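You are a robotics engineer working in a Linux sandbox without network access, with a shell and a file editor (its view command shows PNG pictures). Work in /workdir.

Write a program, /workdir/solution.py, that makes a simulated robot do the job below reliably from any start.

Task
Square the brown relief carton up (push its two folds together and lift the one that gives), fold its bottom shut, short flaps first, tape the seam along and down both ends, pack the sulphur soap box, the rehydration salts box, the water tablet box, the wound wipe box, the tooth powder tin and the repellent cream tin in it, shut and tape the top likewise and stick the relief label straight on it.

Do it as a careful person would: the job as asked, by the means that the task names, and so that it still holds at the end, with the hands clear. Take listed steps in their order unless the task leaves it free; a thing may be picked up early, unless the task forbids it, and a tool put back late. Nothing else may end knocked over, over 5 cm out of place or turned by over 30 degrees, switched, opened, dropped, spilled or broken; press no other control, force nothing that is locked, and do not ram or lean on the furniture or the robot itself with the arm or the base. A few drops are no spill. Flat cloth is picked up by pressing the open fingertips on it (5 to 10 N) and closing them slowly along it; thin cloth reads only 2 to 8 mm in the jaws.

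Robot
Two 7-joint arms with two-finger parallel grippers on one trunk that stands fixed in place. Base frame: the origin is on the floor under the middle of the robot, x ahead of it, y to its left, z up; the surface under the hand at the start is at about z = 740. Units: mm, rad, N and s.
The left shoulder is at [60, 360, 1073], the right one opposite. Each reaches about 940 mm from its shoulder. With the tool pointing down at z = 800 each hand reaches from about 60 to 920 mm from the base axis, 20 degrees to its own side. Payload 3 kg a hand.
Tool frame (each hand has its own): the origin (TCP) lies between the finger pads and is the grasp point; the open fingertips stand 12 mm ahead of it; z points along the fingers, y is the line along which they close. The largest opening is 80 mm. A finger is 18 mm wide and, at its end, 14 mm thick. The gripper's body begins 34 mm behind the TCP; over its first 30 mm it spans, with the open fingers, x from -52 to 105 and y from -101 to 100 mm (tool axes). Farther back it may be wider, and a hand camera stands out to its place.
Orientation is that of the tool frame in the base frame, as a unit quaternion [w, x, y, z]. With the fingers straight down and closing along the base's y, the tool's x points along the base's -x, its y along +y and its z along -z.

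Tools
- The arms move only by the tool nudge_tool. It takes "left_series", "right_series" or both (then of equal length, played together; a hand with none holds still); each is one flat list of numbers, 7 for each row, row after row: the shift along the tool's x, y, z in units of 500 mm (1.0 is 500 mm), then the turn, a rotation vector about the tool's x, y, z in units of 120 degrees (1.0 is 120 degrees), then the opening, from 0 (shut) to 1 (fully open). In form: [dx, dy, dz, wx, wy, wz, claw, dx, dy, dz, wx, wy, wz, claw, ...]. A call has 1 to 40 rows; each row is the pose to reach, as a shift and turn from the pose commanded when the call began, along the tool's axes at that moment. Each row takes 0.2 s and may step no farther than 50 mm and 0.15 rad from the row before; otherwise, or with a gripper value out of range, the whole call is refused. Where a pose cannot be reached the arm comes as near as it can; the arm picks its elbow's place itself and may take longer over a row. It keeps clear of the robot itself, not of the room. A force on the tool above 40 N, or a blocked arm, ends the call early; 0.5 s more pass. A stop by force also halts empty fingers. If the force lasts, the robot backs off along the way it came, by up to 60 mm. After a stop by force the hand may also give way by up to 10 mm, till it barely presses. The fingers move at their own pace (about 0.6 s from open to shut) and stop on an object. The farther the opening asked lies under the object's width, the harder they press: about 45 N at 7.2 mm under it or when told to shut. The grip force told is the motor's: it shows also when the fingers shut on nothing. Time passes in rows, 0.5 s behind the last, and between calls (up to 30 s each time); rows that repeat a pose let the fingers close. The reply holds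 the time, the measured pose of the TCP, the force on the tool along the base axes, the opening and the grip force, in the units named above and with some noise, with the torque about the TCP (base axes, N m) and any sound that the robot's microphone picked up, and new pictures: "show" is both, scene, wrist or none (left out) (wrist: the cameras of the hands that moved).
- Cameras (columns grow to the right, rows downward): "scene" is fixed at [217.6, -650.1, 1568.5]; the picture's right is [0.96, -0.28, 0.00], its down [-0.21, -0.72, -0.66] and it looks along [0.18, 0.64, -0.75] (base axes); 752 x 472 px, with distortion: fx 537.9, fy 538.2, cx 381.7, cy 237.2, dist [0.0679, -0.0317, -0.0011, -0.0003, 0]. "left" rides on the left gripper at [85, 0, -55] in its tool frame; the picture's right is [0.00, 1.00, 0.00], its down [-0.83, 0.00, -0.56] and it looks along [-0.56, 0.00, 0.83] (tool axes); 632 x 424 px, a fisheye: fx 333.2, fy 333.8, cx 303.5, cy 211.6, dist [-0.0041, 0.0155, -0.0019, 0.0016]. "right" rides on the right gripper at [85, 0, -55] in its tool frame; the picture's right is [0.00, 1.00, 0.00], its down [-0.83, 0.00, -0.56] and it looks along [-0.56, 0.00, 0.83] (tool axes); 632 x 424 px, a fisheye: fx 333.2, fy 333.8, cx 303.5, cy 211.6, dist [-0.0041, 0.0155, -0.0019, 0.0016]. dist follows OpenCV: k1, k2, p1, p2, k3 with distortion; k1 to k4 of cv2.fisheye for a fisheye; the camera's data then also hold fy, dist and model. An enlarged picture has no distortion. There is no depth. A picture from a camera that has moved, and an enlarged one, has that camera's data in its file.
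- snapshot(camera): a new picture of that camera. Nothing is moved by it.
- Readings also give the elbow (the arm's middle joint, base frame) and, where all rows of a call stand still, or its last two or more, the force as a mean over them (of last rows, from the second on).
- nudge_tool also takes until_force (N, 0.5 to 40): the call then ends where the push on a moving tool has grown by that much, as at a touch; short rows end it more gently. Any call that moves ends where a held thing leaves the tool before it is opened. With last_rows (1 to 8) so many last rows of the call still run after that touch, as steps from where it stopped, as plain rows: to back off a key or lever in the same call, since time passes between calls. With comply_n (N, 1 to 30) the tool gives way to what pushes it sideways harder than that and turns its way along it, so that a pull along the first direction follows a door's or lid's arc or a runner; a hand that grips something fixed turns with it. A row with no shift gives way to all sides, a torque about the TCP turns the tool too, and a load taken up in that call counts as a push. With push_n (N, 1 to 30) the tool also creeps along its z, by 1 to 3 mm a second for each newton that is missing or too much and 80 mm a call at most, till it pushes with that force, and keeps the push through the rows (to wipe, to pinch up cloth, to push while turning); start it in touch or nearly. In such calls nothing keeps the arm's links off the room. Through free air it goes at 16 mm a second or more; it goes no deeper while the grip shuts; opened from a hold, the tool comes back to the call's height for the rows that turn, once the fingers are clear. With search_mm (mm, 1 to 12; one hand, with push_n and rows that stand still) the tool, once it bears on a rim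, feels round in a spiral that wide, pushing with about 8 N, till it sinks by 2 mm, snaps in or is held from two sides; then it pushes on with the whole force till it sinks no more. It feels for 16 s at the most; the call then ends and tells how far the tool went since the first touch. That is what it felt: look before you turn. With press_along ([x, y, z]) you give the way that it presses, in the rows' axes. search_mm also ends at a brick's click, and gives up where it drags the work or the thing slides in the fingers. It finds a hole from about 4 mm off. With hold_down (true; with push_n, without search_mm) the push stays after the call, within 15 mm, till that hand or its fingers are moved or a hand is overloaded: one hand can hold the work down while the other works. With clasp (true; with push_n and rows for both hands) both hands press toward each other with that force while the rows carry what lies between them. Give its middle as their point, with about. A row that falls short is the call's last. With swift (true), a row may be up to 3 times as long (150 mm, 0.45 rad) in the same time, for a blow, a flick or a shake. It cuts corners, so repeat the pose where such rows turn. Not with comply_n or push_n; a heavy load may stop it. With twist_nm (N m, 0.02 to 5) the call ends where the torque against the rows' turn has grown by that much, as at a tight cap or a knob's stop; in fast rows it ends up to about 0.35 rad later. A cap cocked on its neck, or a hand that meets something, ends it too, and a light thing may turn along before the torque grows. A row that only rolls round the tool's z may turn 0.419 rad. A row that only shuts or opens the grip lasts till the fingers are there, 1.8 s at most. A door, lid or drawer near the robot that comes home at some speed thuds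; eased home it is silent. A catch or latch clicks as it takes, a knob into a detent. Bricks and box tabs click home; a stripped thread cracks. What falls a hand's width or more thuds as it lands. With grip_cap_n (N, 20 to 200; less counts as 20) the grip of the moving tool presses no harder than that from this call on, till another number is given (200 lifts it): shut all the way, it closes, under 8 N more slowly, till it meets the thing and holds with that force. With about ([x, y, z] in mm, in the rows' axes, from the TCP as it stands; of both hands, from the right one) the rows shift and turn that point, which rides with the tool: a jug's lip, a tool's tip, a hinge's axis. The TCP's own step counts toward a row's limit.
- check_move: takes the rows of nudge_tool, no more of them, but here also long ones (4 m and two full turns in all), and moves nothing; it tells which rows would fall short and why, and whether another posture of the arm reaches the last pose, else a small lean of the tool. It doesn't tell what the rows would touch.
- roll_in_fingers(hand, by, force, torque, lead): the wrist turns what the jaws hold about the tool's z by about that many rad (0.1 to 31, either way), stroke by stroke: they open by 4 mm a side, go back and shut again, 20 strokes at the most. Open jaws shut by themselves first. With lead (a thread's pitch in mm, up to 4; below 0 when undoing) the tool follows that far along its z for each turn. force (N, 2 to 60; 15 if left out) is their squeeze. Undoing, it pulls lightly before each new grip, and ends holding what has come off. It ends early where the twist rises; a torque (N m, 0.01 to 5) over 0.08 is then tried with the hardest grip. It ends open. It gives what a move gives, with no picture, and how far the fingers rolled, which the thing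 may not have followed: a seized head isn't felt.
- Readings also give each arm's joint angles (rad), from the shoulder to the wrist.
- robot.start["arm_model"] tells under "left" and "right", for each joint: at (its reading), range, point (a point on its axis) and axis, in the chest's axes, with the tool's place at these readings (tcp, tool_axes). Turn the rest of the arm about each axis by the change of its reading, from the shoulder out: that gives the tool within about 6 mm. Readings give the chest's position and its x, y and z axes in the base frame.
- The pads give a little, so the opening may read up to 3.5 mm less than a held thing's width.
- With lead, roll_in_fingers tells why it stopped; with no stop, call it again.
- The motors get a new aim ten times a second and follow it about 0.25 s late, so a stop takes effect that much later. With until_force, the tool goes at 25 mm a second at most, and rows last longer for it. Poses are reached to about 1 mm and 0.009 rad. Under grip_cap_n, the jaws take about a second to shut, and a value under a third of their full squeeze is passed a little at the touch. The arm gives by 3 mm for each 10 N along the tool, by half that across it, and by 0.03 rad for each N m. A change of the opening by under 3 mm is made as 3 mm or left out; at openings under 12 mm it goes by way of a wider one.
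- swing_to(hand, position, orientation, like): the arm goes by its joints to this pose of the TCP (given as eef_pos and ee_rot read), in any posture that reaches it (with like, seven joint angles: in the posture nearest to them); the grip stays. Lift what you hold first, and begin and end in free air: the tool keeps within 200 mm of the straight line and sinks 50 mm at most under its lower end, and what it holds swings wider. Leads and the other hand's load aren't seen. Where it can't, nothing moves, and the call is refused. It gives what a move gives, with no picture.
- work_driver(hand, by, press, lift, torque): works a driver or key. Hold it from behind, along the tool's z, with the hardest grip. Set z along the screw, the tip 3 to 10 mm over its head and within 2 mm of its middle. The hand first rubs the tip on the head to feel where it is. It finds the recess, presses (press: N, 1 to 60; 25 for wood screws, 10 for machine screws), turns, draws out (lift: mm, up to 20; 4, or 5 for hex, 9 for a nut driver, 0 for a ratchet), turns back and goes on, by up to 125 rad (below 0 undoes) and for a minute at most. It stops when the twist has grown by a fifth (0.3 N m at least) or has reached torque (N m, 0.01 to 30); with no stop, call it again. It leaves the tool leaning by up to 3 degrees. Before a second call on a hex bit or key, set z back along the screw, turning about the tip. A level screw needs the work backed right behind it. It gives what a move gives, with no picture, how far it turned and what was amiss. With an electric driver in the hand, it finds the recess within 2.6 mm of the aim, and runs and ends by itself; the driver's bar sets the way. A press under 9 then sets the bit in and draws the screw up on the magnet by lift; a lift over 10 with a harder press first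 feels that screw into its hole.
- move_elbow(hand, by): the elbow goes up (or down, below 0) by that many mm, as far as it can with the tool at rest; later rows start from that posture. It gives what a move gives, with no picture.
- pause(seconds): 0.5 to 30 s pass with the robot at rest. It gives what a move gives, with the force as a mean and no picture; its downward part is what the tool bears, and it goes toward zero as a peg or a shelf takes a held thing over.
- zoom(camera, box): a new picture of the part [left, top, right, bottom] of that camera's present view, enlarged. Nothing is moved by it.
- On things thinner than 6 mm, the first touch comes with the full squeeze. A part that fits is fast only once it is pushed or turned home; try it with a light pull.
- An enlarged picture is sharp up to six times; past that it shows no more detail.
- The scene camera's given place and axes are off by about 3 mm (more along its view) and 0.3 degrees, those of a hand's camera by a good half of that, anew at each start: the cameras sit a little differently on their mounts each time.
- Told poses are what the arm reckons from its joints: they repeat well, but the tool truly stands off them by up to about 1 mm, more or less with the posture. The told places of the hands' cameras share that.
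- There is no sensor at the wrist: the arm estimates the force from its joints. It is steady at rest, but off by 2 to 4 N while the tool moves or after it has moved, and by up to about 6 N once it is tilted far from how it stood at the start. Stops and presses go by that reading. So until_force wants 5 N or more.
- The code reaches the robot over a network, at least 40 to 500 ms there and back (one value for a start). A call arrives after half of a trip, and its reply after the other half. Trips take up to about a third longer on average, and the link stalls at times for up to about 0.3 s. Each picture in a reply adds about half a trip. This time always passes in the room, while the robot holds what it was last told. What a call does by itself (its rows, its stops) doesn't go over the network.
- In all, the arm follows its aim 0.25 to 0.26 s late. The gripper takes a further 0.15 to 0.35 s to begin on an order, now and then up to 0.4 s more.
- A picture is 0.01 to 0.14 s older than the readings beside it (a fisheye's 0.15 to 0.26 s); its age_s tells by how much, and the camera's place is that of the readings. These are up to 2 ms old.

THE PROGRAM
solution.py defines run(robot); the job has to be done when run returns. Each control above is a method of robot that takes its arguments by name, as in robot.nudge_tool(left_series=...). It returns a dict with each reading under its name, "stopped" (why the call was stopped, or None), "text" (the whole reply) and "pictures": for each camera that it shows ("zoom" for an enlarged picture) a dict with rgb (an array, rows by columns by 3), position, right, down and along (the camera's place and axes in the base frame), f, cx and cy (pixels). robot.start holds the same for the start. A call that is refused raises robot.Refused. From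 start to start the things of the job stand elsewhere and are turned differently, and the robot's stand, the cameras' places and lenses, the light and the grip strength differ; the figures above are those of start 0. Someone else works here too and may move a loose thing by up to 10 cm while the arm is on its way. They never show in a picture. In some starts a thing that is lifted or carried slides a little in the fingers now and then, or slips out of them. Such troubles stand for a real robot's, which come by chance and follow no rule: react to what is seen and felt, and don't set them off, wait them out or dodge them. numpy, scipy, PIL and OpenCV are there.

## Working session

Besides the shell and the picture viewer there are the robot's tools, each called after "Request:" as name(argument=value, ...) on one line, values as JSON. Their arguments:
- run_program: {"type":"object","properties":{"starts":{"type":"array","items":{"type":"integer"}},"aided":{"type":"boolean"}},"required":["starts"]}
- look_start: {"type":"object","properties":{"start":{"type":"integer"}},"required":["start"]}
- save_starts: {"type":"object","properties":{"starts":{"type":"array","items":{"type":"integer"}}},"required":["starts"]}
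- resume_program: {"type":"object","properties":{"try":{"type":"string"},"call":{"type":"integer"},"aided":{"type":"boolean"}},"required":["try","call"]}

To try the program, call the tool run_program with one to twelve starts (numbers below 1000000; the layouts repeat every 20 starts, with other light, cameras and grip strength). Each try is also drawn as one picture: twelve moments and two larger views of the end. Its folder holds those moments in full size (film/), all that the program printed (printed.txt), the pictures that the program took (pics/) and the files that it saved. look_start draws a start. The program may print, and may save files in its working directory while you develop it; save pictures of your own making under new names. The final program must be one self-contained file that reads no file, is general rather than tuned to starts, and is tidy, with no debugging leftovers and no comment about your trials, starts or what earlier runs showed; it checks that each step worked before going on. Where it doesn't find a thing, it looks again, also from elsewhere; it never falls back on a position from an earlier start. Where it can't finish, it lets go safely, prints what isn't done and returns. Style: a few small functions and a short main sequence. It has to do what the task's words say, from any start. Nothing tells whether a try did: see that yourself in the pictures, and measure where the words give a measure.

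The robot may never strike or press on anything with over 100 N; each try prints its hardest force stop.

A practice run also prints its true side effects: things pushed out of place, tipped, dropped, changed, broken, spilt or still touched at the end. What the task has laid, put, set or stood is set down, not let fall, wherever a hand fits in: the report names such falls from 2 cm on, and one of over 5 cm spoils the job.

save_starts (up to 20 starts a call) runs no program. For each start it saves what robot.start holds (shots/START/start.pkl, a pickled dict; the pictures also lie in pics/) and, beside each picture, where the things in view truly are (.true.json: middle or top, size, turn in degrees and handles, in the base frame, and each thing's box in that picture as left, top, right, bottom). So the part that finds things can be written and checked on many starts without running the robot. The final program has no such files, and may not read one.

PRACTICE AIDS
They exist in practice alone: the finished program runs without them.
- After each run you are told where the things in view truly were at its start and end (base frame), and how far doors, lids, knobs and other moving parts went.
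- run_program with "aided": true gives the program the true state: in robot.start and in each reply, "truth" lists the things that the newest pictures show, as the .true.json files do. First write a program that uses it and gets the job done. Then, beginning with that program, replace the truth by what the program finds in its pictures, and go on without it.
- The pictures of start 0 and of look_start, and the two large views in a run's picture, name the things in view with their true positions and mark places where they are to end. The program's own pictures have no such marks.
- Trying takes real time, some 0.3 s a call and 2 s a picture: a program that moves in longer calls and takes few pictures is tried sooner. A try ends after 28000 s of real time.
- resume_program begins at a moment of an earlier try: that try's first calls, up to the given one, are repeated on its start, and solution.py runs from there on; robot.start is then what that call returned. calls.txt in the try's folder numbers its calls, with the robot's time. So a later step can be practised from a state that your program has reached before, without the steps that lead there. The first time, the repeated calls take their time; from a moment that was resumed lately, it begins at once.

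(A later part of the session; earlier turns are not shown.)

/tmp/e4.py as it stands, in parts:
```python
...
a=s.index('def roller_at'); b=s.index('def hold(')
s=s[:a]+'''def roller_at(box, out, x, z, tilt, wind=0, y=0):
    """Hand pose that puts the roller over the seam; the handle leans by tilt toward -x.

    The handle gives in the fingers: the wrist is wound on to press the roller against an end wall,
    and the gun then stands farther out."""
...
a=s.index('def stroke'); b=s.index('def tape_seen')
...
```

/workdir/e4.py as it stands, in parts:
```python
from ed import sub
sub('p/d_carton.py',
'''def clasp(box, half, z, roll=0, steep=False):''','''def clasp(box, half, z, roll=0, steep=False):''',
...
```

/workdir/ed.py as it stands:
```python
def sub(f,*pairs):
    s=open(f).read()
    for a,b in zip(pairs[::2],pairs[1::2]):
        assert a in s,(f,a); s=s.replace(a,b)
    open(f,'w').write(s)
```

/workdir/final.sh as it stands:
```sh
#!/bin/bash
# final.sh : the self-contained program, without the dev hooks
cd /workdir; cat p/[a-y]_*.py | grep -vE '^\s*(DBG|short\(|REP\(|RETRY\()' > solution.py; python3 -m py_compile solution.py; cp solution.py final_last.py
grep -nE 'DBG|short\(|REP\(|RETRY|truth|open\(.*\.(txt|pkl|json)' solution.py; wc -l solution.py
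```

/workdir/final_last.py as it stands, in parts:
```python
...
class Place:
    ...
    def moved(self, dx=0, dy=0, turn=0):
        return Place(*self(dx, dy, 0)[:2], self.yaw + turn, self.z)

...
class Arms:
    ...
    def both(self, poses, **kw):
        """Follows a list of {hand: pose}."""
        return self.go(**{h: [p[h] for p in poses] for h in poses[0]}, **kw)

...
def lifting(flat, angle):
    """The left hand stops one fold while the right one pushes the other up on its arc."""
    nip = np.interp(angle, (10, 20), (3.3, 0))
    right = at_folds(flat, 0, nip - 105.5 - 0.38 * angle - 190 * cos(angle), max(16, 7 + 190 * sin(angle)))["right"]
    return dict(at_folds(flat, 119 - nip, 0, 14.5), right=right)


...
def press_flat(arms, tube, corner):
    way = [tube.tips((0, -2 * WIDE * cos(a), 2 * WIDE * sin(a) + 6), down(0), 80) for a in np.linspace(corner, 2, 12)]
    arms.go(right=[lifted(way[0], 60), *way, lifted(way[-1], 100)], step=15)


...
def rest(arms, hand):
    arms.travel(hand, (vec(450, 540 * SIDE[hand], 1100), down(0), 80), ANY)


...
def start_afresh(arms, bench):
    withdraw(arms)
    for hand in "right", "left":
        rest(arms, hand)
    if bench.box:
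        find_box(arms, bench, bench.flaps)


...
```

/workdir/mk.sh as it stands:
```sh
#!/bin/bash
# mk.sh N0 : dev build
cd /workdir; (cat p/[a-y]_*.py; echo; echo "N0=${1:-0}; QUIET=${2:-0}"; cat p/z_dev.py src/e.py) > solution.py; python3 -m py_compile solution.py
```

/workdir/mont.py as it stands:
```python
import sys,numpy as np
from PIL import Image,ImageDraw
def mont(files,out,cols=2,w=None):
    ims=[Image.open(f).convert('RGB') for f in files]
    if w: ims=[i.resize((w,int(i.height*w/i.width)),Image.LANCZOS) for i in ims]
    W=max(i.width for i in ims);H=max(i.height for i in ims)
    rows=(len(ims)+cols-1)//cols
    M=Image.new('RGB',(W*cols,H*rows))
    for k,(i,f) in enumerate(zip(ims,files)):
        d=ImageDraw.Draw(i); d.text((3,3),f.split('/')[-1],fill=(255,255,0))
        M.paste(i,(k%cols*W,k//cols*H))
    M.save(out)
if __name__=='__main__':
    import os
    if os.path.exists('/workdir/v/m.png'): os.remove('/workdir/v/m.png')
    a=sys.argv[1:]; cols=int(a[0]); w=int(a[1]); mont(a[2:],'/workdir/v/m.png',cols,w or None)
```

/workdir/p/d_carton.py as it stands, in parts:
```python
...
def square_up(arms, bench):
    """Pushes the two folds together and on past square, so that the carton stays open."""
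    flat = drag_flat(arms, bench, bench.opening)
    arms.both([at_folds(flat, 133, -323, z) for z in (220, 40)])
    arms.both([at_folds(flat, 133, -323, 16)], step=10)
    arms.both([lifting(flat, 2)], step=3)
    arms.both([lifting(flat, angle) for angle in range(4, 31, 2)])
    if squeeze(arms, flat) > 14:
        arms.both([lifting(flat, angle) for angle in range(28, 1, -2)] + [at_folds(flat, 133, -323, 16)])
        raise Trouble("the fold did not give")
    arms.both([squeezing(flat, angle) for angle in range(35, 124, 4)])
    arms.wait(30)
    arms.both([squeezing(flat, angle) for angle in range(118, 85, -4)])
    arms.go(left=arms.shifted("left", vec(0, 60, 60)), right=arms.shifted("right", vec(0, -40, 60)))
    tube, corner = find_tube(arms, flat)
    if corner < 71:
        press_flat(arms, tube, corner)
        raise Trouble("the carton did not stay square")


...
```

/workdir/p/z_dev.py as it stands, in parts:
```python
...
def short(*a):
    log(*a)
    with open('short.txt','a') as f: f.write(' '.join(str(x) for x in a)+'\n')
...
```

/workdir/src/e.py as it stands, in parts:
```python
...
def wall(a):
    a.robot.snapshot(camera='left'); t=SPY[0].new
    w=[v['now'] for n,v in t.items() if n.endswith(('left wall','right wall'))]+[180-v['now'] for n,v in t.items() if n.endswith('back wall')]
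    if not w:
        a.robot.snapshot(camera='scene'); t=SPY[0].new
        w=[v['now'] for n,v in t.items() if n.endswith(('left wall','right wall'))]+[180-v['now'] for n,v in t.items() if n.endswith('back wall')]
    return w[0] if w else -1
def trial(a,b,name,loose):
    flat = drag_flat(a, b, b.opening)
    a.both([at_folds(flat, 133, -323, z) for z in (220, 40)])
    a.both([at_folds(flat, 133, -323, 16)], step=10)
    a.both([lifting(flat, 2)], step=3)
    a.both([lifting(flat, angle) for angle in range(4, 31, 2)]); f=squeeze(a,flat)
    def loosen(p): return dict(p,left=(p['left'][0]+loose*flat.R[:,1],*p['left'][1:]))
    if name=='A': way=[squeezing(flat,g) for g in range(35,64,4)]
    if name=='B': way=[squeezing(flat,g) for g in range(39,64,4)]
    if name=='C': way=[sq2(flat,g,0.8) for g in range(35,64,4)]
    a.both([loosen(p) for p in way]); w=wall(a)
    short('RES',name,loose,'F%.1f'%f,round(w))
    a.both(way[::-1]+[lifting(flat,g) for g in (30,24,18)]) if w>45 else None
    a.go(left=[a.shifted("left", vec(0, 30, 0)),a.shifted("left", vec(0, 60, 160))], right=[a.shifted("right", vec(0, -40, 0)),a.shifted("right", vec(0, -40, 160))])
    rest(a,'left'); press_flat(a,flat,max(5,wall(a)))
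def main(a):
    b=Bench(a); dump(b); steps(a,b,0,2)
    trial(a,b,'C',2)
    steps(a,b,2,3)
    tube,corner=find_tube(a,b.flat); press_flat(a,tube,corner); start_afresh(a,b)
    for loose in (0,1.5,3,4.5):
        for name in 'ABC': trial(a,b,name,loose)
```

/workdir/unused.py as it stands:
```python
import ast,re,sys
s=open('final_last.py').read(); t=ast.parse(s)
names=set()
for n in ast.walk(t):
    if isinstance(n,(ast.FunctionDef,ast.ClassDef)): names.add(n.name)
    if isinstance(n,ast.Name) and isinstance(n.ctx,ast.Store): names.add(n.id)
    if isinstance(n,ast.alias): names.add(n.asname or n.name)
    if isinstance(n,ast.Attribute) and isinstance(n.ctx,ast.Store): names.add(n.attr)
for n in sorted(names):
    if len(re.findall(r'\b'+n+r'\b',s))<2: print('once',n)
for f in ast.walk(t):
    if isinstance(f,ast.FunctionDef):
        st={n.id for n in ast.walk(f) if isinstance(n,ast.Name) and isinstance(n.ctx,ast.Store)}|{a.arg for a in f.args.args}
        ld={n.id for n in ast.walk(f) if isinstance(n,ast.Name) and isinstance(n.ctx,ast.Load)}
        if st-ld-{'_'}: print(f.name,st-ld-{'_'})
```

```bash
cd /workdir; python3 - <<'E'
from ed import sub
sub('src/e.py',"    a.both(way[::-1]+[lifting(flat,g) for g in (30,24,18)]) if w>45 else None\n","",
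"    rest(a,'left'); press_flat(a,flat,max(5,wall(a)))","    rest(a,'left'); press_flat(a,flat.moved(0,-12),max(5,wall(a)))",
"for name in 'ABC': trial(a,b,name,loose)","""for name in 'ABC':
            try: trial(a,b,name,loose)
            except Trouble as e: short('TROUBLE',name,str(e)[:60]); start_afresh(a,b)""")
E
./mk.sh 0 1
```

```text
(no output)
```

Request:
run_program(starts=[1025,100], aided=true)

```text
start 1025: the program ran to its end; ended at 743 s after 310 calls; force stops 1, the hardest at 40 N; side effects: none; picture: runs/186_start1025/film.png
truly, at the start (base frame, mm): sulphur soap box middle [443.0, 136.0, 754.0], turned -124.0 degrees; brown relief carton inside top [575.0, -33.0, 838.0], turned -125.0 degrees; rehydration salts box middle [575.0, 217.0, 756.0], turned 3.0 degrees; water tablet box middle [455.0, 316.0, 752.0], turned -93.0 degrees; wound wipe box middle [586.0, 325.0, 755.0], turned 127.0 degrees; tooth powder tin middle [568.0, 133.0, 757.0], turned -81.0 degrees; repellent cream tin middle [714.0, 349.0, 754.0], turned 38.0 degrees; relief label middle [682.0, 170.0, 815.0], turned -87.0 degrees; brown relief carton left bottom flap middle [542.0, 8.0, 749.0], turned to 0.0 degrees (shut 90.0, open 0.0); brown relief carton front bottom flap middle [530.0, -2.0, 742.0], turned to 0.0 degrees (shut 90.0, open 0.0); brown relief carton back bottom flap middle [422.0, -158.0, 752.0], turned to 0.0 degrees (shut 90.0, open 0.0); brown relief carton left wall middle [616.0, -43.0, 749.0], turned to 2.0 degrees (shut 90.0, open 0.0); brown relief carton right bottom flap middle [417.0, -173.0, 745.0], turned to -0.0 degrees (shut 90.0, open 0.0); brown relief carton back wall middle [500.0, -211.0, 752.0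], turned to 178.0 degrees (shut 90.0, open 0.0); brown relief carton right wall middle [491.0, -224.0, 745.0], turned to 2.0 degrees (shut 90.0, open 0.0); brown relief carton left top flap middle [690.0, -94.0, 749.0], turned to 0.0 degrees (shut 90.0, open 0.0)
truly, at the end (base frame, mm): brown relief carton middle [489.0, -75.0, 742.0], turned -89.0 degrees; sulphur soap box middle [443.0, 136.0, 754.0], turned -124.0 degrees; brown relief carton inside top [449.0, -76.0, 838.0], turned -89.0 degrees; rehydration salts box middle [575.0, 217.0, 756.0], turned 3.0 degrees; water tablet box middle [455.0, 316.0, 752.0], turned -93.0 degrees; wound wipe box middle [586.0, 325.0, 755.0], turned 127.0 degrees; tooth powder tin middle [487.0, 222.0, 757.0], turned 136.0 degrees; repellent cream tin middle [714.0, 349.0, 754.0], turned 38.0 degrees; relief label middle [682.0, 170.0, 815.0], turned -87.0 degrees; brown relief carton back wall middle [493.0, -265.0, 752.0], turned to 177.9 degrees (shut 90.0, open 0.0); brown relief carton right wall middle [493.0, -280.0, 745.0], turned to 2.1 degrees (shut 90.0, open 0.0); brown relief carton back bottom flap middle [399.0, -267.0, 752.0], turned to 0.1 degrees (shut 90.0, open 0.0); brown relief carton right bottom flap middle [403.0, -282.0, 745.0], turned to 0.1 degrees (shut 90.0, open 0.0); brown relief carton back top flap middle [587.0, -263.0, 752.0], turned to 0.1 degrees (shut 90.0, open 0.0); brown relief carton right top flap middle [583.0, -278.0, 745.0], turned to 0.0 degrees (shut 90.0, open 0.0); brown relief carton left wall middle [488.0, -60.0, 749.0], turned to 2.1 degrees (shut 90.0, open 0.0)
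truly, parts that move: brown relief carton left bottom flap turns from 90 (shut) to 0 (open) degrees: 0 at the start, 0 to 0.4 on the way, 0.3 at the end; brown relief carton front bottom flap turns from 90 (shut) to 0 (open) degrees: 0 at the start, 0 to 0.3 on the way, 0.1 at the end; brown relief carton back bottom flap turns from 90 (shut) to 0 (open) degrees: 0 at the start, 0 to 0.1 on the way, 0.1 at the end; brown relief carton left wall turns from 90 (shut) to 0 (open) degrees: 2 at the start, 2 to 135 on the way, 2.1 at the end; brown relief carton right bottom flap turns from 90 (shut) to 0 (open) degrees: -0 at the start, -0 to 0.1 on the way, 0.1 at the end; brown relief carton back wall turns from 90 (shut) to 0 (open) degrees: 178 at the start, 45 to 178 on the way, 177.9 at the end; brown relief carton right wall turns from 90 (shut) to 0 (open) degrees: 2 at the start, 2 to 135 on the way, 2.1 at the end; brown relief carton left top flap turns from 90 (shut) to 0 (open) degrees: 0 at the start, 0 to 0.4 on the way, 0.3 at the end

start 100: the program ran to its end; ended at 657 s after 315 calls; force stops 0; side effects: none; picture: runs/186_start100/film.png
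truly, at the start (base frame, mm): brown relief carton middle [465.0, -46.0, 742.0], turned -77.0 degrees; sulphur soap box middle [276.0, 136.0, 754.0], turned 154.0 degrees; brown relief carton inside top [426.0, -54.0, 838.0], turned -77.0 degrees; rehydration salts box middle [439.0, 288.0, 756.0], turned -159.0 degrees; water tablet box middle [438.0, 141.0, 752.0], turned 58.0 degrees; wound wipe box middle [310.0, 265.0, 755.0], turned 160.0 degrees; tooth powder tin middle [489.0, 393.0, 757.0], turned 120.0 degrees; repellent cream tin middle [588.0, 338.0, 754.0], turned -146.0 degrees; relief label middle [541.0, 165.0, 815.0], turned -101.0 degrees; label feeder middle [568.0, 159.0, 777.0], turned -101.0 degrees; carton leaflet middle [780.0, -57.0, 873.0], turned -84.0 degrees; brown relief carton left top flap middle [549.0, -11.0, 749.0], turned to 0.0 degrees (shut 90.0, open 0.0); brown relief carton back top flap middle [598.0, -210.0, 752.0], turned to 0.0 degrees (shut 90.0, open 0.0); brown relief carton front top flap middle [556.0, -25.0, 742.0], turned to 0.0 degrees (shut 90.0, open 0.0); brown relief carton left wall middle [461.0, -31.0, 749.0], turned to 2.0 degrees (shut 90.0, open 0.0); brown relief carton back wall middle [507.0, -231.0, 752.0], turned to 178.0 degrees (shut 90.0, open 0.0)
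truly, at the end (base frame, mm): brown relief carton middle [391.0, -65.0, 742.0], turned -90.0 degrees; sulphur soap box middle [276.0, 136.0, 754.0], turned 154.0 degrees; rehydration salts box middle [439.0, 288.0, 756.0], turned -159.0 degrees; water tablet box middle [478.0, 208.0, 752.0], turned 64.0 degrees; wound wipe box middle [310.0, 265.0, 755.0], turned 160.0 degrees; tooth powder tin middle [489.0, 393.0, 757.0], turned 120.0 degrees; repellent cream tin middle [588.0, 338.0, 754.0], turned -146.0 degrees; relief label middle [541.0, 165.0, 815.0], turned -101.0 degrees; brown relief carton back wall middle [391.0, -254.0, 752.0], turned to 178.0 degrees (shut 90.0, open 0.0); brown relief carton right wall middle [391.0, -270.0, 745.0], turned to 2.0 degrees (shut 90.0, open 0.0); brown relief carton back bottom flap middle [297.0, -254.0, 752.0], turned to 0.1 degrees (shut 90.0, open 0.0); brown relief carton back top flap middle [484.0, -255.0, 752.0], turned to 0.2 degrees (shut 90.0, open 0.0); brown relief carton right top flap middle [481.0, -270.0, 745.0], turned to 0.1 degrees (shut 90.0, open 0.0); brown relief carton right bottom flap middle [301.0, -269.0, 745.0], turned to 0.0 degrees (shut 90.0, open 0.0); brown relief carton left wall middle [391.0, -49.0, 749.0], turned to 2.0 degrees (shut 90.0, open 0.0); brown relief carton front bottom flap middle [298.0, -64.0, 742.0], turned to 0.1 degrees (shut 90.0, open 0.0)
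truly, parts that move: brown relief carton left top flap turns from 90 (shut) to 0 (open) degrees: 0 at the start, 0 to 0.4 on the way, 0.3 at the end; brown relief carton back top flap turns from 90 (shut) to 0 (open) degrees: 0 at the start, 0 to 0.2 on the way, 0.2 at the end; brown relief carton front top flap turns from 90 (shut) to 0 (open) degrees: 0 at the start, 0 to 0.4 on the way, 0 at the end; brown relief carton left wall turns from 90 (shut) to 0 (open) degrees: 2 at the start, 2 to 135 on the way, 2 at the end; brown relief carton back wall turns from 90 (shut) to 0 (open) degrees: 178 at the start, 45 to 178 on the way, 178 at the end; brown relief carton left bottom flap turns from 90 (shut) to 0 (open) degrees: 0 at the start, 0 to 0.4 on the way, 0.2 at the end; brown relief carton back bottom flap turns from 90 (shut) to 0 (open) degrees: 0 at the start, 0 to 0.1 on the way, 0.1 at the end; brown relief carton right bottom flap turns from 90 (shut) to 0 (open) degrees: -0 at the start, -0 to -0 on the way, 0 at the end
```

```bash
cd /workdir; N=$(ls runs | tail -1 | cut -c1-3); for d in runs/${N}_*; do echo $d; grep -E 'RES|TROUBLE|RETRY|Error' $d/short.txt | cut -c1-100 | paste - - - ; done
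```

```text
runs/186_start100
RES C 2 F5.2 63	RES A 0 F6.9 63	RES B 0 F4.4 64
RES C 0 F9.6 63	RES A 1.5 F6.8 62	RES B 1.5 F8.1 64
RES C 1.5 F8.9 63	RES A 3 F10.6 63	RES B 3 F7.9 62
RES C 3 F8.7 62	RES A 4.5 F4.8 12	RES B 4.5 F11.1 62
RES C 4.5 F2.9 12		
runs/186_start1025
RES C 2 F7.3 62	RES A 0 F2.4 40	RES B 0 F4.4 64
RES C 0 F2.7 63	TROUBLE A stopped in row 6 (right hand): the force on the tool passed 	RES B 1.5 F1.3 12
RES C 1.5 F3.8 12	RES A 3 F3.9 12	RES B 3 F2.0 12
RES C 3 F6.1 63	RES A 4.5 F4.5 12	RES B 4.5 F7.6 62
RES C 4.5 F4.1 12		
```

```bash
cd /workdir; python3 - <<'E'
from ed import sub
sub('p/d_carton.py','for angle in range(35, 124, 4)','for angle in range(39, 124, 4)')
E
P=runs/179_start1034/pics; ls $P | grep png | sed -n 18,50p | paste - - - - - - - -; python3 mont.py 2 632 $P/164_left.png $P/164_right.png $P/238_left.png $P/238_right.png
```

```text
073_left.png	073_right.png	088_left.png	088_right.png	095_left.png	095_right.png	104_left.png	104_right.png
112_left.png	112_right.png	123_right.png	126_right.png	130_right.png	134_right.png	139_right.png	142_right.png
152_right.png	156_right.png	161_right.png	164_left.png	164_right.png	175_left.png	175_right.png	186_right.png
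188_right.png	193_right.png	197_right.png	201_right.png	205_right.png	208_right.png	238_left.png	238_right.png
242_right.png							
```

View /workdir/v/m.png

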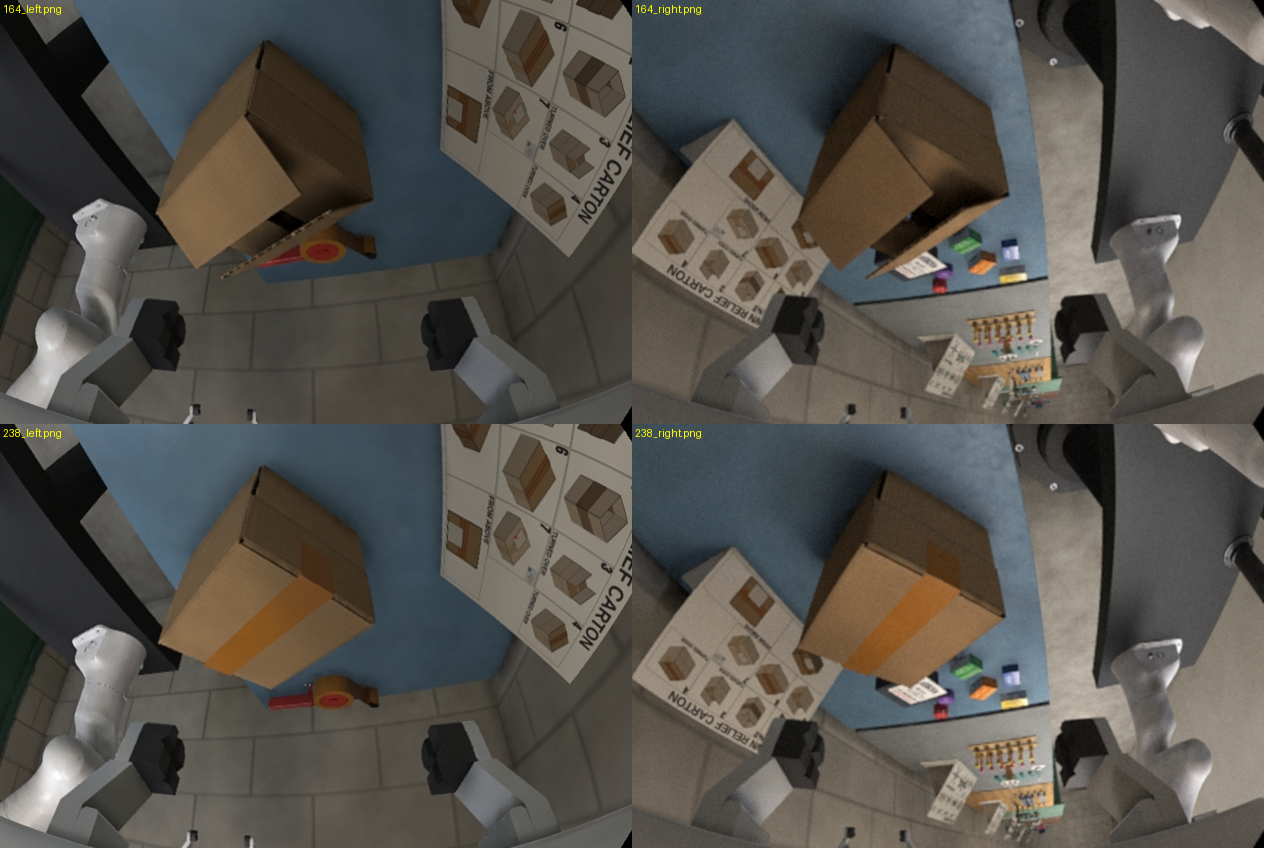

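```bash
cd /workdir; ./final.sh; python3 unused.py; awk 'length>120' solution.py | wc -l; diff final_179.py solution.py
```

```text
1615 solution.py
once __call__
once run
0
844c844
<     arms.both([squeezing(flat, angle) for angle in range(35, 124, 4)])
---
>     arms.both([squeezing(flat, angle) for angle in range(39, 124, 4)])
```

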